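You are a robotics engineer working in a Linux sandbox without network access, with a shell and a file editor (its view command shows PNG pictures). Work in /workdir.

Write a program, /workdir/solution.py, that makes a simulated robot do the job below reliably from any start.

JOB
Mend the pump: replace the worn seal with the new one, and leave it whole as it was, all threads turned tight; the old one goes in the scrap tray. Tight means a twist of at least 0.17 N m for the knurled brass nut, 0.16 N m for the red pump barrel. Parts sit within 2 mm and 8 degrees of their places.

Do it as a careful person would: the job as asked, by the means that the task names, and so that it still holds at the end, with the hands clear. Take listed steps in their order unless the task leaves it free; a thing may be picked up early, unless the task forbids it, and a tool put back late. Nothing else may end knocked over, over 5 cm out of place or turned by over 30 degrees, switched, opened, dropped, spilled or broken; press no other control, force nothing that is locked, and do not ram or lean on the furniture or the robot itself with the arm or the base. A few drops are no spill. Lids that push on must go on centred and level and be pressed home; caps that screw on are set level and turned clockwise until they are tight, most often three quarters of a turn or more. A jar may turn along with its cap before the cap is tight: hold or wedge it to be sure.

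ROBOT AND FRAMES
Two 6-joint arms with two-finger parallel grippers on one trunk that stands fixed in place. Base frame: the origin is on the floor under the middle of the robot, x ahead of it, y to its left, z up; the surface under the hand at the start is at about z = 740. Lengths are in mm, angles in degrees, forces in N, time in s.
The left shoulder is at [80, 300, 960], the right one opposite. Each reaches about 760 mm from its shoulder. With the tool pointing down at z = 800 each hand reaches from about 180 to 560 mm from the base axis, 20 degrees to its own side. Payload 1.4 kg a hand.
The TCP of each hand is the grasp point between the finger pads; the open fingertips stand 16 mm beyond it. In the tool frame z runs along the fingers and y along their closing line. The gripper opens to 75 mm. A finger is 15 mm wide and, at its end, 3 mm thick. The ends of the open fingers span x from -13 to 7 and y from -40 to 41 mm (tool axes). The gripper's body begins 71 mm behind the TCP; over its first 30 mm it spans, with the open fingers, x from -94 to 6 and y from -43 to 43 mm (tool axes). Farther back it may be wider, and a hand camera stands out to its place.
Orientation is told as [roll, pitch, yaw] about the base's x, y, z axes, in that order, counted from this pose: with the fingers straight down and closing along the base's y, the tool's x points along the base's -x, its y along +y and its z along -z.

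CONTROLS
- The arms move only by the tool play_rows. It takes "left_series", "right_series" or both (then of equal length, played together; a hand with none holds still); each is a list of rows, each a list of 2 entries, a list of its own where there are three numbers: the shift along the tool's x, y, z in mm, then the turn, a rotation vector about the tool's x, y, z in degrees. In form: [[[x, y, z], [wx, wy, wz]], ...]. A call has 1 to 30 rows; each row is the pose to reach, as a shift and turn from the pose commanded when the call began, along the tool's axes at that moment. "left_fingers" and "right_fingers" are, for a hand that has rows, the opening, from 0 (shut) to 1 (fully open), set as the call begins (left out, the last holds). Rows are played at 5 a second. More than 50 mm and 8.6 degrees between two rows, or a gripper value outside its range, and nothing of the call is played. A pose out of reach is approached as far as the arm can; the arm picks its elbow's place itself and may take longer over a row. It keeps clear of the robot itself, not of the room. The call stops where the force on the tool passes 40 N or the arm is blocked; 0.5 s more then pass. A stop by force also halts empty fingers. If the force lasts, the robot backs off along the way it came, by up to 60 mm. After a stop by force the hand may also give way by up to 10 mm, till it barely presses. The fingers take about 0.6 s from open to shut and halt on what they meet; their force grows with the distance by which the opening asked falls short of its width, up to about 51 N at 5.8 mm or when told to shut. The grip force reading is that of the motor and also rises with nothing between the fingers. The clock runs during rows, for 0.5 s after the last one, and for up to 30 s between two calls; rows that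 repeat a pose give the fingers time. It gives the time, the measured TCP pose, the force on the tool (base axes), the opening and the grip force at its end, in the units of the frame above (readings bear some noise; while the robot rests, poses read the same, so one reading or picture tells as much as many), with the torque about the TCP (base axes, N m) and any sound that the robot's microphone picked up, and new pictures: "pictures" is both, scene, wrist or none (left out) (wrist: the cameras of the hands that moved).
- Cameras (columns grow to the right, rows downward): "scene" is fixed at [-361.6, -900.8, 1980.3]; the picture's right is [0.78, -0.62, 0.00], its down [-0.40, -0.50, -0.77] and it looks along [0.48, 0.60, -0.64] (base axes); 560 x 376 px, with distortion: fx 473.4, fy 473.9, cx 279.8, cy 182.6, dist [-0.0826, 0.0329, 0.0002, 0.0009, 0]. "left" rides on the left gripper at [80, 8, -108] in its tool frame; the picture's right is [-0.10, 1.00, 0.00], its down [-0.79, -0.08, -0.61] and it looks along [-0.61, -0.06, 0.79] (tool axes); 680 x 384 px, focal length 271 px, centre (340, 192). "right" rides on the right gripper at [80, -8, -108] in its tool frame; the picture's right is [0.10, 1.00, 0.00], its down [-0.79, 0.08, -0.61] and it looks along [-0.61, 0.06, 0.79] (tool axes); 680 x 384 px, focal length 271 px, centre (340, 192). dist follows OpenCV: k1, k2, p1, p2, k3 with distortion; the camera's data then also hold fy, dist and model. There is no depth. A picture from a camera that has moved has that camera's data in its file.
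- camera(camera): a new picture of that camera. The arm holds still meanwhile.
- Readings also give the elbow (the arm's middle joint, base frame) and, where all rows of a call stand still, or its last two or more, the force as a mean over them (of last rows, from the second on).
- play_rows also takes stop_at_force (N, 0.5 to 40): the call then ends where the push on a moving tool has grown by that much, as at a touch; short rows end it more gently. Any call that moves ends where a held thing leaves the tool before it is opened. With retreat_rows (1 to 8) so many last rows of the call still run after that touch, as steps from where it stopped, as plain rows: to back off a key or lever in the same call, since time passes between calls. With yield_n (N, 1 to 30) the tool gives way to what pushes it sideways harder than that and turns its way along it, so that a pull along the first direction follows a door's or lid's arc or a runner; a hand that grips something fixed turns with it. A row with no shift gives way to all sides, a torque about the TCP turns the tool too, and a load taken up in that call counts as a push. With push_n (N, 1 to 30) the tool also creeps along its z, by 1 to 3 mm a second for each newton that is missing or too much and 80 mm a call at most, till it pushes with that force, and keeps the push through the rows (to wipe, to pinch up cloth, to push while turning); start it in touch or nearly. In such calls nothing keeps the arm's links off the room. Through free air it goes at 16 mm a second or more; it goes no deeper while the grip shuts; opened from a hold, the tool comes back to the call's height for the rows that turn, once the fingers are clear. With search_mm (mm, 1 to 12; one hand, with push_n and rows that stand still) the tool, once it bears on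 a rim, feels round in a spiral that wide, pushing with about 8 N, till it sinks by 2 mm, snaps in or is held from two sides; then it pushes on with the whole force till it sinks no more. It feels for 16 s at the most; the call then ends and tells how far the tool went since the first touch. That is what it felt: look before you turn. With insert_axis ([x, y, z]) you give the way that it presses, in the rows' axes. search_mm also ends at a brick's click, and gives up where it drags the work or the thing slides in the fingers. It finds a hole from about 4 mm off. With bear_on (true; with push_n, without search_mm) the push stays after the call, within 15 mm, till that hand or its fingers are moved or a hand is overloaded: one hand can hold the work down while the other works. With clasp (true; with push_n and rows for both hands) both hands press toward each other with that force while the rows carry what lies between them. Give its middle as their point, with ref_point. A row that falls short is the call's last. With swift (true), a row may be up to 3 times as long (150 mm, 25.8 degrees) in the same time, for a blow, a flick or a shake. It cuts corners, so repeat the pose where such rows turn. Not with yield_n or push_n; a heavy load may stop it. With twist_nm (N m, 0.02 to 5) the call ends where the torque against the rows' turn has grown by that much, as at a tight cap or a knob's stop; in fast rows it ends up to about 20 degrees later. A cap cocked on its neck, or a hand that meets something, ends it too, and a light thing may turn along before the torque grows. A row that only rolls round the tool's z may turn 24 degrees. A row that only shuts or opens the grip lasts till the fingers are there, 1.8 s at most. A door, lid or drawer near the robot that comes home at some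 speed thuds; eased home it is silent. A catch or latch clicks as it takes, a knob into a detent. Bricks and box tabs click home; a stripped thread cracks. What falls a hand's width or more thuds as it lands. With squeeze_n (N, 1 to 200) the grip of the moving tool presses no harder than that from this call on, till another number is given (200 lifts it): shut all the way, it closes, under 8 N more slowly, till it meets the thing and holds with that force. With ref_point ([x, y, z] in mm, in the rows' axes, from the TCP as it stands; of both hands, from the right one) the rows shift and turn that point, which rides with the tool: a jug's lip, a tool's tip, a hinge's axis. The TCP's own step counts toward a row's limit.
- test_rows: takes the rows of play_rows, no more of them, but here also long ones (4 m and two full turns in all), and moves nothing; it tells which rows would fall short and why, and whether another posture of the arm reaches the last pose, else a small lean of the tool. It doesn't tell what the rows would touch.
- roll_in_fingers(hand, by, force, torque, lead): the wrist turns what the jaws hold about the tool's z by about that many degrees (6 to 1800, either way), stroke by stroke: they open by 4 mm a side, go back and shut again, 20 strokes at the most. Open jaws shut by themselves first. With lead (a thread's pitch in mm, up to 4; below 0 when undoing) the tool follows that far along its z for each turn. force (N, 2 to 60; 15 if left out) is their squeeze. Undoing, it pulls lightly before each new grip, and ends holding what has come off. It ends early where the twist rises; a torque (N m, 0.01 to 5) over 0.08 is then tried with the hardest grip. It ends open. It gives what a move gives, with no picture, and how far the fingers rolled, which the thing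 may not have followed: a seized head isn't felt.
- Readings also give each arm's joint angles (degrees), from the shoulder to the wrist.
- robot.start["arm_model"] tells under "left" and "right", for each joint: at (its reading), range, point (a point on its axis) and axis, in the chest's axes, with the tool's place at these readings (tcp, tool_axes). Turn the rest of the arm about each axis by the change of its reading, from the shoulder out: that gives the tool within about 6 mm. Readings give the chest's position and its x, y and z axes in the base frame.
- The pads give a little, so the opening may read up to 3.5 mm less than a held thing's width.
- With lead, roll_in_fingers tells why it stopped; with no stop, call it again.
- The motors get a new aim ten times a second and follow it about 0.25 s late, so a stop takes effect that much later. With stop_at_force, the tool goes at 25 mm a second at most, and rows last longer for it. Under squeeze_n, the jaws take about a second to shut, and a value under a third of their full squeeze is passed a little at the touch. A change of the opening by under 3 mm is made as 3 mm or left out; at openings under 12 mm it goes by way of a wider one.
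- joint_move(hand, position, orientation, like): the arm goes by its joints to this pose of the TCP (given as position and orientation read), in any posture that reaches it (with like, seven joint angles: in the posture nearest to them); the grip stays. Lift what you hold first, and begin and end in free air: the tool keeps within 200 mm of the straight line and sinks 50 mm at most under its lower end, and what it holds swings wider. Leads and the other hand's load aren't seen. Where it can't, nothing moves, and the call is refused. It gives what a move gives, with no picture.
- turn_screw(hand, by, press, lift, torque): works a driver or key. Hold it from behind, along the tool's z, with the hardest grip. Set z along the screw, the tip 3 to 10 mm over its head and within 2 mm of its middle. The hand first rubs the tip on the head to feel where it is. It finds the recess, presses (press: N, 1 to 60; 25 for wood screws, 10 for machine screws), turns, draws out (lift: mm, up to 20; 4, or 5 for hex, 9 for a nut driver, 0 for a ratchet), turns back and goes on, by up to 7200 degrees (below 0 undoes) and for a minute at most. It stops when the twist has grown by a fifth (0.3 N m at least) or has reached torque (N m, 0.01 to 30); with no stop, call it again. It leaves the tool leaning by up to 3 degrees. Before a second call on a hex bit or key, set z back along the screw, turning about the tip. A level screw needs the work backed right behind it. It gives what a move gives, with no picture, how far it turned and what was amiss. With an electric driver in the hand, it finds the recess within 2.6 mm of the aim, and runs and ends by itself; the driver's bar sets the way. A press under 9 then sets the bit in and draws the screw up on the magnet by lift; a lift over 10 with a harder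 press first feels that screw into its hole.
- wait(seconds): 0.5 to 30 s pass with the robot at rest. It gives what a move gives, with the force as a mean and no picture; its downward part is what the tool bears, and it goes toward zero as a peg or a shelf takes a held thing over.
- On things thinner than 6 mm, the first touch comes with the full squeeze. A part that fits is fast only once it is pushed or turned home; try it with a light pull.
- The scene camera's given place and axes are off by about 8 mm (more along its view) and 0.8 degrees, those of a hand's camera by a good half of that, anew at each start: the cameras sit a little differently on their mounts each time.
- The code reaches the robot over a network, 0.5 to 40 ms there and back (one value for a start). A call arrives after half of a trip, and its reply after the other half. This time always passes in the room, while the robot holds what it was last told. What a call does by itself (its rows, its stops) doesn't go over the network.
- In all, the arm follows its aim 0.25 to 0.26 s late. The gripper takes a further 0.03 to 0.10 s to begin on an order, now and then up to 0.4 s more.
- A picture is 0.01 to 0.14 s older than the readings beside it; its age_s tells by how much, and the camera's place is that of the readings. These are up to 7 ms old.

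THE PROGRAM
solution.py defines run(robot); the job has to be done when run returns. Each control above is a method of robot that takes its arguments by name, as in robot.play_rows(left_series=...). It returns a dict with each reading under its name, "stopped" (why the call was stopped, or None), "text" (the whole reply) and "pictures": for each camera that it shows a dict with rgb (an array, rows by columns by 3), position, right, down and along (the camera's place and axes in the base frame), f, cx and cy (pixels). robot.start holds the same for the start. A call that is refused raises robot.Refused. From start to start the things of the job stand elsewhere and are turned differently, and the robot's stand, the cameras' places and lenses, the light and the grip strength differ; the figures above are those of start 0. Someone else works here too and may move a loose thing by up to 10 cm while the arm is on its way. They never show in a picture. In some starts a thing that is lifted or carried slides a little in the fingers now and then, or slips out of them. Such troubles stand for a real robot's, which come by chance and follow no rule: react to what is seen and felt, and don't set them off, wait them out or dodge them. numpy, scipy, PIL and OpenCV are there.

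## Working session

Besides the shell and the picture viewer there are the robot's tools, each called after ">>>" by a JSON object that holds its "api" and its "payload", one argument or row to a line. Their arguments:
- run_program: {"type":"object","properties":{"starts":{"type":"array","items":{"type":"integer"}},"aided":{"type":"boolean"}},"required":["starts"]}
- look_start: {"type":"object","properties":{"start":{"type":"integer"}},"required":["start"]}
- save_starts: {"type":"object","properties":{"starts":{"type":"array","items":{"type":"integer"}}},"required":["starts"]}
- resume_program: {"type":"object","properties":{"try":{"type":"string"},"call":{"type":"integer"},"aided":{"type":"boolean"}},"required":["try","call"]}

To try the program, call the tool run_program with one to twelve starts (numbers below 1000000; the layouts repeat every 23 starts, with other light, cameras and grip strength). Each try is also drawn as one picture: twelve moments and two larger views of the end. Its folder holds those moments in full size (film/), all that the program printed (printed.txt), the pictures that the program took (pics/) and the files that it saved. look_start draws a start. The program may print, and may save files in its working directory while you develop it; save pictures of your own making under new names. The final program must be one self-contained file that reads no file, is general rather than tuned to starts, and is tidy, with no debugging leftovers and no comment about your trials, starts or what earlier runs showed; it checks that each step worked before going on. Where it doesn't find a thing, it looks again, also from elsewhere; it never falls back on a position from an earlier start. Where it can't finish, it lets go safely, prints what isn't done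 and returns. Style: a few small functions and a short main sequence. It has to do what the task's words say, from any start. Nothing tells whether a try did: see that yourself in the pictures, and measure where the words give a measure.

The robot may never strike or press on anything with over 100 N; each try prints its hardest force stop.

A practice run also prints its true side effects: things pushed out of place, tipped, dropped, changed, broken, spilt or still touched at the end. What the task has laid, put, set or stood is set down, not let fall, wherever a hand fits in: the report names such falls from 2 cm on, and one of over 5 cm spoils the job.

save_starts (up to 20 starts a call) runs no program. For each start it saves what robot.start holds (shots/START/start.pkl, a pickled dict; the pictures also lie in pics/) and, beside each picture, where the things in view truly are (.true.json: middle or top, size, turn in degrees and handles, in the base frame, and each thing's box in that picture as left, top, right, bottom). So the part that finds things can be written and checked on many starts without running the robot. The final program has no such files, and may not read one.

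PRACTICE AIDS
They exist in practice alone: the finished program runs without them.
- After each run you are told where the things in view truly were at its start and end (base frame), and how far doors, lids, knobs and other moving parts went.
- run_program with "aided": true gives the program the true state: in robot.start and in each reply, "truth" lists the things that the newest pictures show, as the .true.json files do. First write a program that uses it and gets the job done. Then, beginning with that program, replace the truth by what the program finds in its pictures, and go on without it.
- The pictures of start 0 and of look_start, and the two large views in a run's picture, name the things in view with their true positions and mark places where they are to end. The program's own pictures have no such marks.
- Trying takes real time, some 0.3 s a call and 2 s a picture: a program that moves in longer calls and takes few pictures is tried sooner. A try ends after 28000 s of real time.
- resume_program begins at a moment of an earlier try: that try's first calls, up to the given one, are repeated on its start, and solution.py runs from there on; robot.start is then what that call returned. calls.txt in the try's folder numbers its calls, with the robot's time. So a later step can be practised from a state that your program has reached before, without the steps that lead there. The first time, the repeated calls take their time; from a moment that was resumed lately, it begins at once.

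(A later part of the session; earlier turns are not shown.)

View /tmp/m.png

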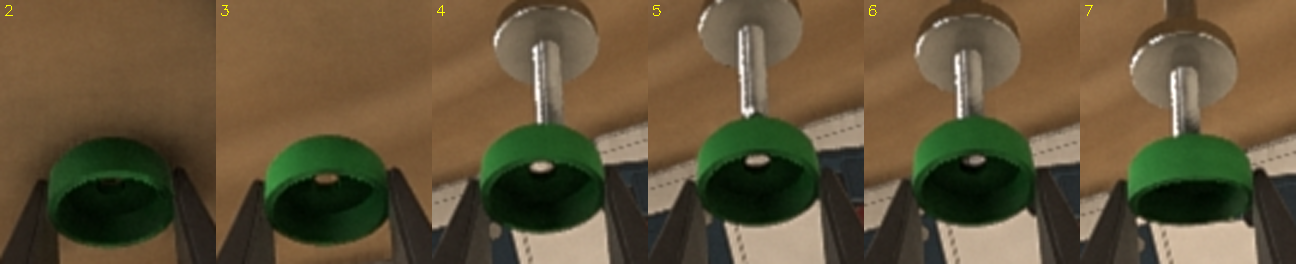

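```bash
cd /workdir/dev; cat p1_base.py
```

```text
"""Replaces the worn cup seal of a hand pump, guided by the hand cameras."""
from copy import copy
from dataclasses import dataclass

import cv2
import numpy as np
from numpy.linalg import norm
from scipy.optimize import least_squares
from scipy.spatial.transform import Rotation

TABLE = 740.0
UP = np.array([0.0, 0.0, 1.0])
DOWN = np.diag([-1.0, 1.0, -1.0])


class Trouble(Exception):
    """A step cannot be completed."""


class Slipped(Trouble):
    """The carried part has left the fingers."""


# ---------------------------------------------------------------- geometry

def turn(vector):
    return Rotation.from_rotvec(vector, degrees=True).as_matrix()


def angle(matrix):
    return Rotation.from_matrix(matrix).as_rotvec(degrees=True)


def bearing(vector):
    return np.degrees(np.arctan2(vector[1], vector[0]))


class Pose:
    def __init__(self, p=(0, 0, 0), R=np.eye(3)):
        self.p, self.R = np.array(p, float), R

    def __matmul__(self, other):
        if isinstance(other, Pose):
            return Pose(self.p + self.R @ other.p, self.R @ other.R)
        return other @ self.R.T + self.p

    def inv(self):
        return Pose(-self.R.T @ self.p, self.R.T)

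    def moved(self, shift, rotation=(0, 0, 0)):
        return Pose(self.p + shift, turn(rotation) @ self.R)

    def steps_to(self, other, mm, degrees=7.0):
        shift, rotation = other.p - self.p, angle(other.R @ self.R.T)
        n = int(max(1, np.ceil(norm(shift) / mm), np.ceil(norm(rotation) / degrees)))
        return [self.moved(shift * k / n, rotation * k / n) for k in range(1, n + 1)]


def upright(point, yaw=0.0):
    return Pose(point, turn(UP * yaw))


def grasp(tips, lean):
    """The tool in an upright part's frame, with the fingertips `tips` above the part's foot."""
    R = turn([0, -lean, 0]) @ DOWN
    return Pose(UP * tips - R @ [lean / 6 - 2, 0, 16], R)


def lathe(*profile, n=48):
    a = np.linspace(0, 2 * np.pi, n, endpoint=False)
    return np.vstack([np.c_[r * np.cos(a), r * np.sin(a), np.full(n, z)] for r, z in profile])


def box(xs, ys, zs):
    return np.stack(np.meshgrid(xs, ys, zs), -1).reshape(-1, 3).astype(float)


# ---------------------------------------------------------------- the things of the job
# A body is (points of a convex shape, RGB weights that make it brighter than its background, layer);
# it hides the bodies of its own and of lower layers. A mark is (points, the colour to be seen there).

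BLUE, BRIGHT, RED, DARK = (-1, 0, 1), (.5, .5, 0), (1, -1.6, 0), (-1, 0, .5)
GREEN, GREY, BRASS, SHADE = (-1, 1, 0), (-.4, 0, 1), (.2, 1, -1.8), (-.5, -.5, 0)


@dataclass(eq=False)
class Thing:
    name: str
    bodies: list
    marks: list
    bulk: list  # upright cylinders to keep clear of: x, y, radius, height


@dataclass(eq=False)
class Part(Thing):
    width: float
    seat: float  # height of its foot in the whole pump
    tips: float  # height of the fingertips above its foot, for carrying
    squeeze: float
    turning: float = 0  # the same height, for turning
    pitch: float = 0
    travel: float = 0  # length of its thread

    def pinched(self, width):
        """Its bodies between fingers that are so far apart."""
        scale = min(1, (width + .3) / self.width) if self is SEAL else 1
        return [(points * [1, scale, 1], colour, layer) for points, colour, layer in self.bodies]


def spot(colour, radius, z):
    return [(lathe((radius, z), (radius / 2, z), n=5), colour), (lathe((27, z), n=12), 'wood')]


SEAL = Part('new seal', [(lathe((13, 0), (14, 1.5), (14.05, 9.5)), GREEN, 5)], spot('green', 10, 6), [(0, 0, 15, 10)],
            width=28, seat=115, tips=1.4, squeeze=5)
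WORN = Part('worn seal', [(lathe((13.9, 1.5), (14.5, 10)), SHADE, 5)], spot('dark', 9, 7), [(0, 0, 15, 10)],
            width=29, seat=115, tips=1, squeeze=30)
SPREADER = Part('spreader', [(lathe((11, 0), (11, 16)), GREY, 5), (lathe((3.3, 16), n=16), SHADE, 6)],
                spot('grey', 8, 10), [(0, 0, 11, 16)], width=21, seat=118, tips=10, squeeze=30)
NUT = Part('nut', [(lathe((12.5, .7), (12.5, 9)), BRASS, 7), (lathe((3.3, 9), n=16), SHADE, 8)],
           spot('brass', 9, 6), [(0, 0, 13, 9)], width=25, seat=134, tips=2.5, squeeze=30, turning=-4, pitch=1, travel=6.3)
BARREL = Part('barrel', [(lathe((17.5, 0), (17.5, 13.4)), RED, 10), (lathe((16.6, 13.4), (16.6, 102.4)), RED, 10),
                         (lathe((18.1, 102.4), (18.1, 119.7), (16.6, 121.2)), DARK, 11),
                         (lathe((8, 121.2), (8, 128)), None, 12)],
              [(lathe((9, 5), (9, 40), (9, 80), n=4), 'red'), (lathe((9, 118), n=4), 'dark'), (lathe((34, 0), n=12), 'wood')],
              [(0, 0, 20, 128)], width=33, seat=50, tips=62, squeeze=200, turning=84, pitch=1.5, travel=4.6)
PUMP = Thing('pump', [(box((-38, 38), (-62.4, 62.4), (1.2, 6.9)), BLUE, 0)]
             + [(lathe((4.35, 6.9), (4.35, 12), n=16) + bolt, BRIGHT, 0) for bolt in box((-28.3, 28.3), (-52.6, 52.6), 0)]
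             + [(box(xs, (-23, 23), (7, 41)), None, 1) for xs in ((-27, -16), (16, 27))]
             + [(box((-12, 12), (-45, 45), (10, 35)), None, 1), (lathe((18, 35), (18, 50)), None, 1),
                (lathe((4, 50), (4, 108)), None, 2), (lathe((12.9, 108), (12.9, 114)), None, 2)],
             [(box((-31, 31), (-40, -30, 30, 40), 7), 'blue'), (lathe((8, 65), (8, 100), (8, 135), n=3), 'red'),
              (np.r_[box((-50, 50), (-50, 0, 50), 0), box((-25, 25), (-75, 75), 0)], 'wood')],
             [(0, 0, 20, 145), (0, -25, 30, 42), (0, 25, 30, 42)] + [(x, y, 12, 12) for x in (-28, 28) for y in (-52, 52)])
STUD = [(lathe((12.9, 114.8)), GREY, 3), (lathe((3.1, 115), (3.1, 138.4), (2.3, 141)), GREY, 4)]
STUD_TOP = 141.0
TRAY = Thing('scrap tray', [], [(box((-27, 0, 27), (-40, -14, 14, 40), 18), 'grey'),
                                (np.r_[box((-58, 58), (-40, 0, 40), 11), box((-25, 25), (-70, 70), 11)], 'wood')],
             [(0, -17, 44, 22), (0, 17, 44, 22)])

TIP = np.array([[6.4, 7.5, -11.2], [6.5, 2.65, 16], [5.7, .15, 16], [-4.65, .1, 16], [-17.1, .1, 1.9], [6.5, .1, -11.2]])
SHANK = np.array([[6.4, 7.5, -11.2], [-17.1, .1, 1.9], [6.5, .1, -11.2], [7, 29, -65], [-60, 0, -46], [7, 0, -65], [-60, 29, -65]])


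def placed(bodies, pose):
    return [(pose @ points, colour, layer) for points, colour, layer in bodies]


def fingers(width):
    return [((points + [0, width / 2, 0]) * [1, s, 1], colour, layer)
            for points, colour, layer in ((TIP, DARK, 0), (SHANK, None, 1)) for s in (-1, 1)]


def envelope(width):
    """Points on the underside of the fingers, the gripper's body and its camera."""
    across = np.linspace(-1, 1, 6)
    return np.r_[box((-5, 6), (-width / 2 - 3, width / 2 + 3), 16), box((-25, -10, 6), across * (width / 2 + 9), -10),
                 box(np.linspace(-60, 6, 4), across * (width / 2 + 20), -45),
                 box(np.linspace(-94, 6, 6), across * 55, -71), box((30, 60, 80, 100), (-12, 8, 28), -92)]


# ---------------------------------------------------------------- seeing

class View:
    """A white-balanced picture, the pose of its camera, and the regions that the hand hides."""

    def __init__(self, picture, gain, camera):
        self.rgb, self.camera = picture['rgb'] * np.float32(gain), camera
        self.f, self.centre = picture['f'], np.array([picture['cx'], picture['cy']]) - .5
        self.masks, self.colours = [], None

    def seen_from(self, camera):
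        view = copy(self)
        view.camera = camera
        return view

    def pixels(self, points):
        return self.f * points[..., :2] / np.maximum(points[..., 2:], 1) + self.centre

    def hull(self, points):
        return cv2.convexHull(self.pixels(points).astype(np.float32))

    def classify(self):
        rgb = cv2.GaussianBlur(self.rgb, (0, 0), .8)
        r, g, b = np.log(rgb + 4).transpose(2, 0, 1)
        r, b, light = r - g, b - g, rgb.mean(2)
        seen = np.pad(np.ones(np.array(light.shape) - 2, np.uint8), 1)
        for hull in self.masks:
            cv2.fillConvexPoly(seen, np.int32(hull), 0)
        colours = dict(wood=(abs(r - .28) < .09) & (abs(b + .42) < .12) & (light > 50), green=(r < -.3) & (b < -.35),
                       brass=(abs(r - .45) < .35) & (b < -.9), red=r > .95, blue=(r < .03) & (b > -.1),
                       grey=(abs(r - .1) < .1) & (b > -.3) & (light > 55), dark=(abs(r - .3) < .3) & (light < 65))
        return {name: pixels & (seen > 0) for name, pixels in colours.items()}

    def shows(self, colour, points):
        self.colours = self.colours or self.classify()
        image = self.colours[colour]
        uv = np.clip(np.round(self.pixels(self.camera.inv() @ points)), 0, np.array(image.shape[::-1]) - 1).astype(int)
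        return image[uv[..., 1], uv[..., 0]]

    def search(self, marks, places):
        """Score and pose of the place where the picture best shows the marks' colours."""
        best = 0, None
        for yaw in range(-90, 90, 10):
            left, score = places, np.ones(len(places))
            for points, colour in marks:
                score = score * self.shows(colour, left[:, None] + upright((0, 0, 0), yaw) @ points).mean(1)
                left, score = left[score > .15], score[score > .15]
            if len(left) and score.max() > best[0]:
                top = left[np.argmax(score)]
                best = score.max(), upright(left[(score > .9 * score.max()) & (norm(left - top, axis=1) < 20)].mean(0), yaw)
        return best

    def outline(self, bodies, pose, step=2.5):
        """Visible outline samples of each body: its contrast image, model points, outward normals."""
        seen = [pose @ points for points, _, _ in bodies]
        hulls = [self.hull(points) for points in seen]
        for k, (points, colour, layer) in enumerate(bodies):
            if colour is None:
                continue
            uv = self.pixels(seen[k])
            i = cv2.convexHull(uv.astype(np.float32), returnPoints=False).ravel()
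            j = np.roll(i, -1)
            side = uv[j] - uv[i]
            length = norm(side, axis=1)
            ends = np.r_[0, np.cumsum(length)]
            s = np.arange(step / 2, ends[-1], max(step, ends[-1] / 400))
            e = np.searchsorted(ends, s) - 1
            t = ((s - ends[e]) / length[e])[:, None]
            model = points[i[e]] * (1 - t) + points[j[e]] * t
            normal = np.c_[side[e, 1], -side[e, 0]] / length[e, None]
            uv = self.pixels(pose @ model)
            free = np.all((uv > 3) & (uv < np.array(self.rgb.shape[1::-1]) - 4), axis=1)
            for hull in self.masks + [hulls[m] for m, body in enumerate(bodies) if m != k and body[2] >= max(layer, 1)]:
                free &= np.array([cv2.pointPolygonTest(hull, point, True) < -2 for point in uv.tolist()], bool)
            if free.sum() > 1:
                yield self.rgb @ np.float32(colour), model[free], normal[free]

    @staticmethod
    def edges(image, uv, normal, reach):
        """The steepest fall of the image along each normal, and whether it is a clear edge."""
        s = np.arange(-reach - 1.5, reach + 1.6, .5)
        profile = 0
        for along in (-1, 0, 1):
            at = np.float32((uv + along * normal[:, ::-1] * [-1, 1])[:, None] + s[:, None] * normal[:, None])
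            profile = profile + cv2.remap(image, at, None, cv2.INTER_LINEAR, borderMode=cv2.BORDER_REPLICATE) / 3
        fall = (profile[:, :-4] + profile[:, 1:-3] - profile[:, 3:-1] - profile[:, 4:]) / 2
        s = s[2:-2]
        k = 1 + np.argmax((fall * np.exp(-.5 * (s / reach) ** 2))[:, 1:-1], axis=1)
        a, b, c = (fall[np.arange(len(k)), k + d] for d in (-1, 0, 1))
        offset = s[k] + .5 * np.clip((a - c) / np.minimum(2 * (a - 2 * b + c), -1e-6), -1, 1)
        return uv + offset[:, None] * normal, b > max(2, .3 * np.median(b))

    def best_shift(self, bodies, pose, span):
        score = np.zeros((2 * span + 1, 2 * span + 1))
        score[span, span] = 1
        for image, model, normal in self.outline(bodies, pose, 4):
            image = cv2.GaussianBlur(image, (0, 0), 1.5)
            gx, gy = (np.pad(cv2.Sobel(image, -1, *d) / 8, span) for d in ((1, 0), (0, 1)))
            for (u, v), n in zip(np.round(self.pixels(pose @ model)).astype(int), normal):
                window = np.s_[v:v + 2 * span + 1, u:u + 2 * span + 1]
                score += np.clip(-gx[window] * n[0] - gy[window] * n[1], -3, 6)
        return np.array(np.unravel_index(np.argmax(score), score.shape)[::-1]) - span

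    def fit(self, bodies, guess, mm, degrees, span):
        """The pose near the guess where the bodies' outline meets the edges, and the share that does."""
        to_camera = self.camera.inv()
        spread = np.r_[np.broadcast_to(mm, 3), np.broadcast_to(degrees, 3)]
        pose = lambda d: to_camera @ guess.moved(d[:3], d[3:])
        soft = lambda e: np.sign(e) * np.sqrt(np.log1p(e * e))
        d = np.zeros(6)
        depth = (pose(d) @ bodies[0][0])[:, 2].mean()
        d[:3] = self.camera.R[:, :2] @ self.best_shift(bodies, pose(d), span) * depth / self.f
        for reach in (6, 4, 2.5, 2):
            samples = [(model, normal, *self.edges(image, self.pixels(pose(d) @ model), normal, reach))
                       for image, model, normal in self.outline(bodies, pose(d))]
            if not samples:
                return guess, 0.0
            model, normal, found, clear = map(np.concatenate, zip(*samples))
            miss = lambda d: ((self.pixels(pose(d) @ model) - found) * normal).sum(1)[clear]
            d = least_squares(lambda d: np.r_[soft(miss(d) * 5 / reach), d / spread], d).x
        return guess.moved(d[:3], d[3:]), np.sum(abs(miss(d)) < .7) / len(model)


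# ---------------------------------------------------------------- the arm

class Arm:
    """Kinematics of one arm, from the model that the robot gives."""

    def __init__(self, start, side):
        model = start['arm_model'][side]
        self.used = [k for k, axis in enumerate(model['axis']) if any(axis)]
        chest = Pose(start['chest position'], np.array(start['chest axes']).T)
        self.points = chest @ np.array(model['point'])[self.used]
        self.axes = np.array(model['axis'])[self.used] @ chest.R.T
        self.axes /= norm(self.axes, axis=1)[:, None]
        self.rest, self.limits = np.array(model['at'])[self.used], np.array(model['range'])[self.used]
        self.tool = chest @ Pose(model['tcp'], Rotation.from_matrix(np.array(model['tool_axes']).T).as_matrix())

    def forward(self, q):
        """Tool pose and Jacobian."""
        link, points, axes = Pose(), [], []
        for point, axis, R in zip(self.points, self.axes, turn(self.axes * (q - self.rest)[:, None])):
            points.append(link @ point)
            axes.append(link.R @ axis)
            link = link @ Pose(point - R @ point, R)
        tool = link @ self.tool
        return tool, np.c_[np.radians(np.cross(axes, tool.p - np.array(points))), axes].T

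    def solve(self, pose, q, margin=0.0):
        """Joint angles for the pose, or None if it is out of reach."""
        for _ in range(15):
            tool, jacobian = self.forward(q)
            miss = np.r_[pose.p - tool.p, angle(pose.R @ tool.R.T)]
            if norm(miss) < .01:
                return q
            step = np.linalg.lstsq(jacobian, miss, rcond=None)[0]
            q = np.clip(q + step * min(1, 40 / abs(step).max()), *(self.limits + [margin, -margin]).T)
        return None

    def reaches(self, pose):
        q = self.solve(pose, self.rest, 3)
        return q is not None and q[2] < 160

    def outward(self, point):
        return bearing(point - self.points[0])

    def drawn_in(self, pose):
        """The pose, moved towards the shoulder as far as it takes to reach it."""
        inward = turn(UP * self.outward(pose.p)) @ [-1, 0, 0]
        for distance in range(0, 150, 6):
            if self.reaches(pose.moved(inward * distance)):
                return pose.moved(inward * distance)
        raise Trouble('a pose is out of reach')

    def angles(self, pose, q):
        q = self.solve(pose, q)
        return self.solve(self.drawn_in(pose), self.rest, 3) if q is None else q
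```

```bash
cd /workdir/dev; cat p2_hand.py
```

```text
class Hand:
    """One hand. Poses are true ones; `error` and `twist` tell them from what the motors read."""

    FRICTION = np.array([.3, .6, .5, .4, .5, .45])
    SHIVER = np.array([.6, 2, -1.6, 1.5, 1.5, .8])
    FINE = [1, 3, 4]
    WOOD = np.array([150, 112, 72])

    def __init__(self, robot, side):
        self.robot, self.side, self.arm = robot, side, Arm(robot.start, side)
        self.error, self.twist, self.gain = Pose(), Pose(), 1
        self.held = self.hold = None
        self.note(robot.start)
        self.aim, self.goal, self.lead, self.sag = self.read, self.read, np.zeros(6), np.zeros(6)
        picture = robot.start['pictures'][side]
        axes = Rotation.from_matrix(np.array([picture['right'], picture['down'], picture['along']]).T)
        self.mount = self.read.inv() @ Pose(picture['position'], axes.as_matrix())

    def note(self, reply):
        value = lambda name: np.array(reply[f'{self.side}_{name}'], float)
        self.read = Pose(value('position'), Rotation.from_euler('xyz', value('orientation'), degrees=True).as_matrix() @ DOWN)
        self.width, self.torque, self.q = value('width'), value('torque'), value('joint angles')[self.arm.used]
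        self.stopped = reply['stopped']
        if 'commanded pose is now the measured' in reply['text']:
            self.aim, self.goal, self.lead = self.read, self.read, np.zeros(6)

    def as_true(self, pose):
        pose = pose @ self.twist
        return Pose(pose.p + self.error.p, self.error.R @ pose.R)

    def as_read(self, pose):
        return Pose(pose.p - self.error.p, self.error.R.T @ pose.R) @ self.twist.inv()

    @property
    def pose(self):
        return self.as_true(self.read)

    def correct(self, true):
        read = self.read @ self.twist
        self.error = Pose(true.p - read.p, true.R @ read.R.T)

    def reaches(self, pose):
        return self.arm.reaches(self.as_read(pose))

    def play(self, aims, opening=None, **options):
        if opening is not None:
            options[self.side + '_fingers'] = min(opening / 75, 1)
        for first in range(0, len(aims), 30):
            rows = [self.aim.inv() @ aim for aim in aims[first:first + 30]]
            self.aim = aims[first + len(rows) - 1]
            options[self.side + '_series'] = [[row.p.tolist(), angle(row.R).tolist()] for row in rows]
            self.note(self.robot.play_rows(**options))
            if self.held and self.width < 8:
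                part, self.held = self.held, None
                raise Slipped(f'the {part.name} slipped from the fingers')
            if self.stopped:
                break

    def go(self, *poses, mm=25.0, **options):
        """Straight moves, each joint being led by the dead band of its friction."""
        path, aims = [self.goal], []
        for pose in poses:
            path += path[-1].steps_to(self.as_read(pose), mm)
        q, reached = self.arm.angles(self.goal, self.q), self.aim
        for pose in path[1:]:
            before, q = q, self.arm.angles(pose, q)
            self.lead = self.lead + (np.sign(q - before) * self.FRICTION - self.lead) * (1 - np.exp(-abs(q - before) / .3))
            aims += reached.steps_to(self.arm.forward(q + self.lead)[0], 48, 8.4)
            reached = aims[-1]
        self.goal = self.arm.forward(q)[0]
        self.play(aims, **options)

    def shiver(self, q, amplitude):
        """Comes to the joint angles with a fading shiver, which frees the joints from their friction."""
        self.play([self.arm.forward(q + amplitude * (1 - k / 12) * (-1) ** k)[0] for k in range(13)])

    def settle(self, pose, within=1.5):
        """Fine positioning by all joints; it needs a few millimetres of room all round."""
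        self.goal, self.lead = self.as_read(pose), np.zeros(6)
        q = self.arm.angles(self.goal, self.q)
        for _ in range(3):
            if norm(self.goal.p - self.read.p) < within:
                break
            self.shiver(q + self.sag, self.SHIVER)
            self.sag = np.clip(self.sag + .7 * (q - self.arm.angles(self.read, self.q)), -.6, .6)

    def trim(self, shift, vigour=1.0):
        """Moves the held part's foot by a few millimetres: sideways by the wrist, down by the shoulder."""
        q = self.arm.angles(self.read, self.q)
        tool, jacobian = self.arm.forward(q)
        at_foot = jacobian[:3] + np.radians(np.cross(jacobian[3:].T, tool.R @ self.hold.inv().p)).T
        q[self.FINE] += np.linalg.solve(at_foot[:, self.FINE], shift)
        self.goal, self.lead = self.arm.forward(q)[0], self.FRICTION * [0, shift[2] < 0, 0, 0, 0, 0]
        self.shiver(q + self.lead, self.SHIVER * [0, 0, 0, vigour, vigour, 0])

    def travel(self, pose, above, opening=None):
        """Up, across at a safe height, and down."""
        points = envelope(75) if self.held is None else np.r_[envelope(75), [self.hold.inv().p]]
        lifted = lambda pose: pose.moved(UP * max(0, TABLE + above - (pose @ points)[:, 2].min()))
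        start, end = (self.arm.angles(self.as_read(lifted(end)), self.arm.rest) for end in (self.as_true(self.goal), pose))
        across = [lifted(self.as_true(self.arm.forward(q)[0])) for q in np.linspace(start, end, 5)]
        self.go(lifted(self.as_true(self.goal)))
        self.go(*across, pose, opening=opening)

    def grip(self, part, hold, squeeze):
        """Shuts the fingers and tells whether the part is between them."""
        self.play([self.aim], 0, squeeze_n=squeeze)
        if -(16 if part is SEAL else 4.5) < self.width - part.width < 4.5:
            self.held, self.hold = part, hold
        return self.held is not None

    def release(self, room=20):
        self.held = None
        self.play([self.aim], float(self.width) + room)

    def relax(self):
        """Takes the strain off the arm."""
        self.goal, self.lead = self.read, np.zeros(6)
        self.play(self.aim.steps_to(self.read, 10))

    def look(self, fresh=False):
        """A new view. It also tells how a freshly taken part is held, and whether a carried one has slid."""
        view = View(self.robot.camera(camera=self.side)['pictures'][self.side], self.gain, self.pose @ self.mount)
        gripper = [points for points, _, _ in fingers(self.width)] + [box((-94, 6), (-60, 60), (-100, -66))]
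        view.masks = [view.hull(self.mount.inv() @ points) for points in gripper]
        if self.held:
            bodies = self.held.pinched(self.width)
            mm, degrees = ((4, .5, .05), (.01, 1, .01)) if fresh else ((2, .5, 1), (.01, 3, .01))
            found, share = view.seen_from(self.hold @ self.mount).fit(bodies, Pose(), mm, degrees, 14)
            if share > .4 and (fresh or norm(found.p) > 1.6 or norm(angle(found.R)) > 4):
                self.hold = found.inv() @ self.hold
            view.masks += [view.hull((self.hold @ self.mount).inv() @ points) for points, _, _ in bodies]
        return view

    def calibrate(self):
        """Finds the camera's white balance and its true place on the hand, seeing the fingers before the bare table."""
        self.gain = self.gain * self.WOOD / np.median(self.look().rgb[:110, 200:480], axis=(0, 1))
        view = self.look().seen_from(Pose())
        view.masks = []
        fits = [view.fit(fingers(self.width), self.mount.inv().moved([0, 0, depth]), 6, .5, 12) for depth in (-8, 0, 8)]
        tool, share = max(fits, key=lambda fit: fit[1])
        if share > .75:
            self.mount = tool.inv()
        return share > .75
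```

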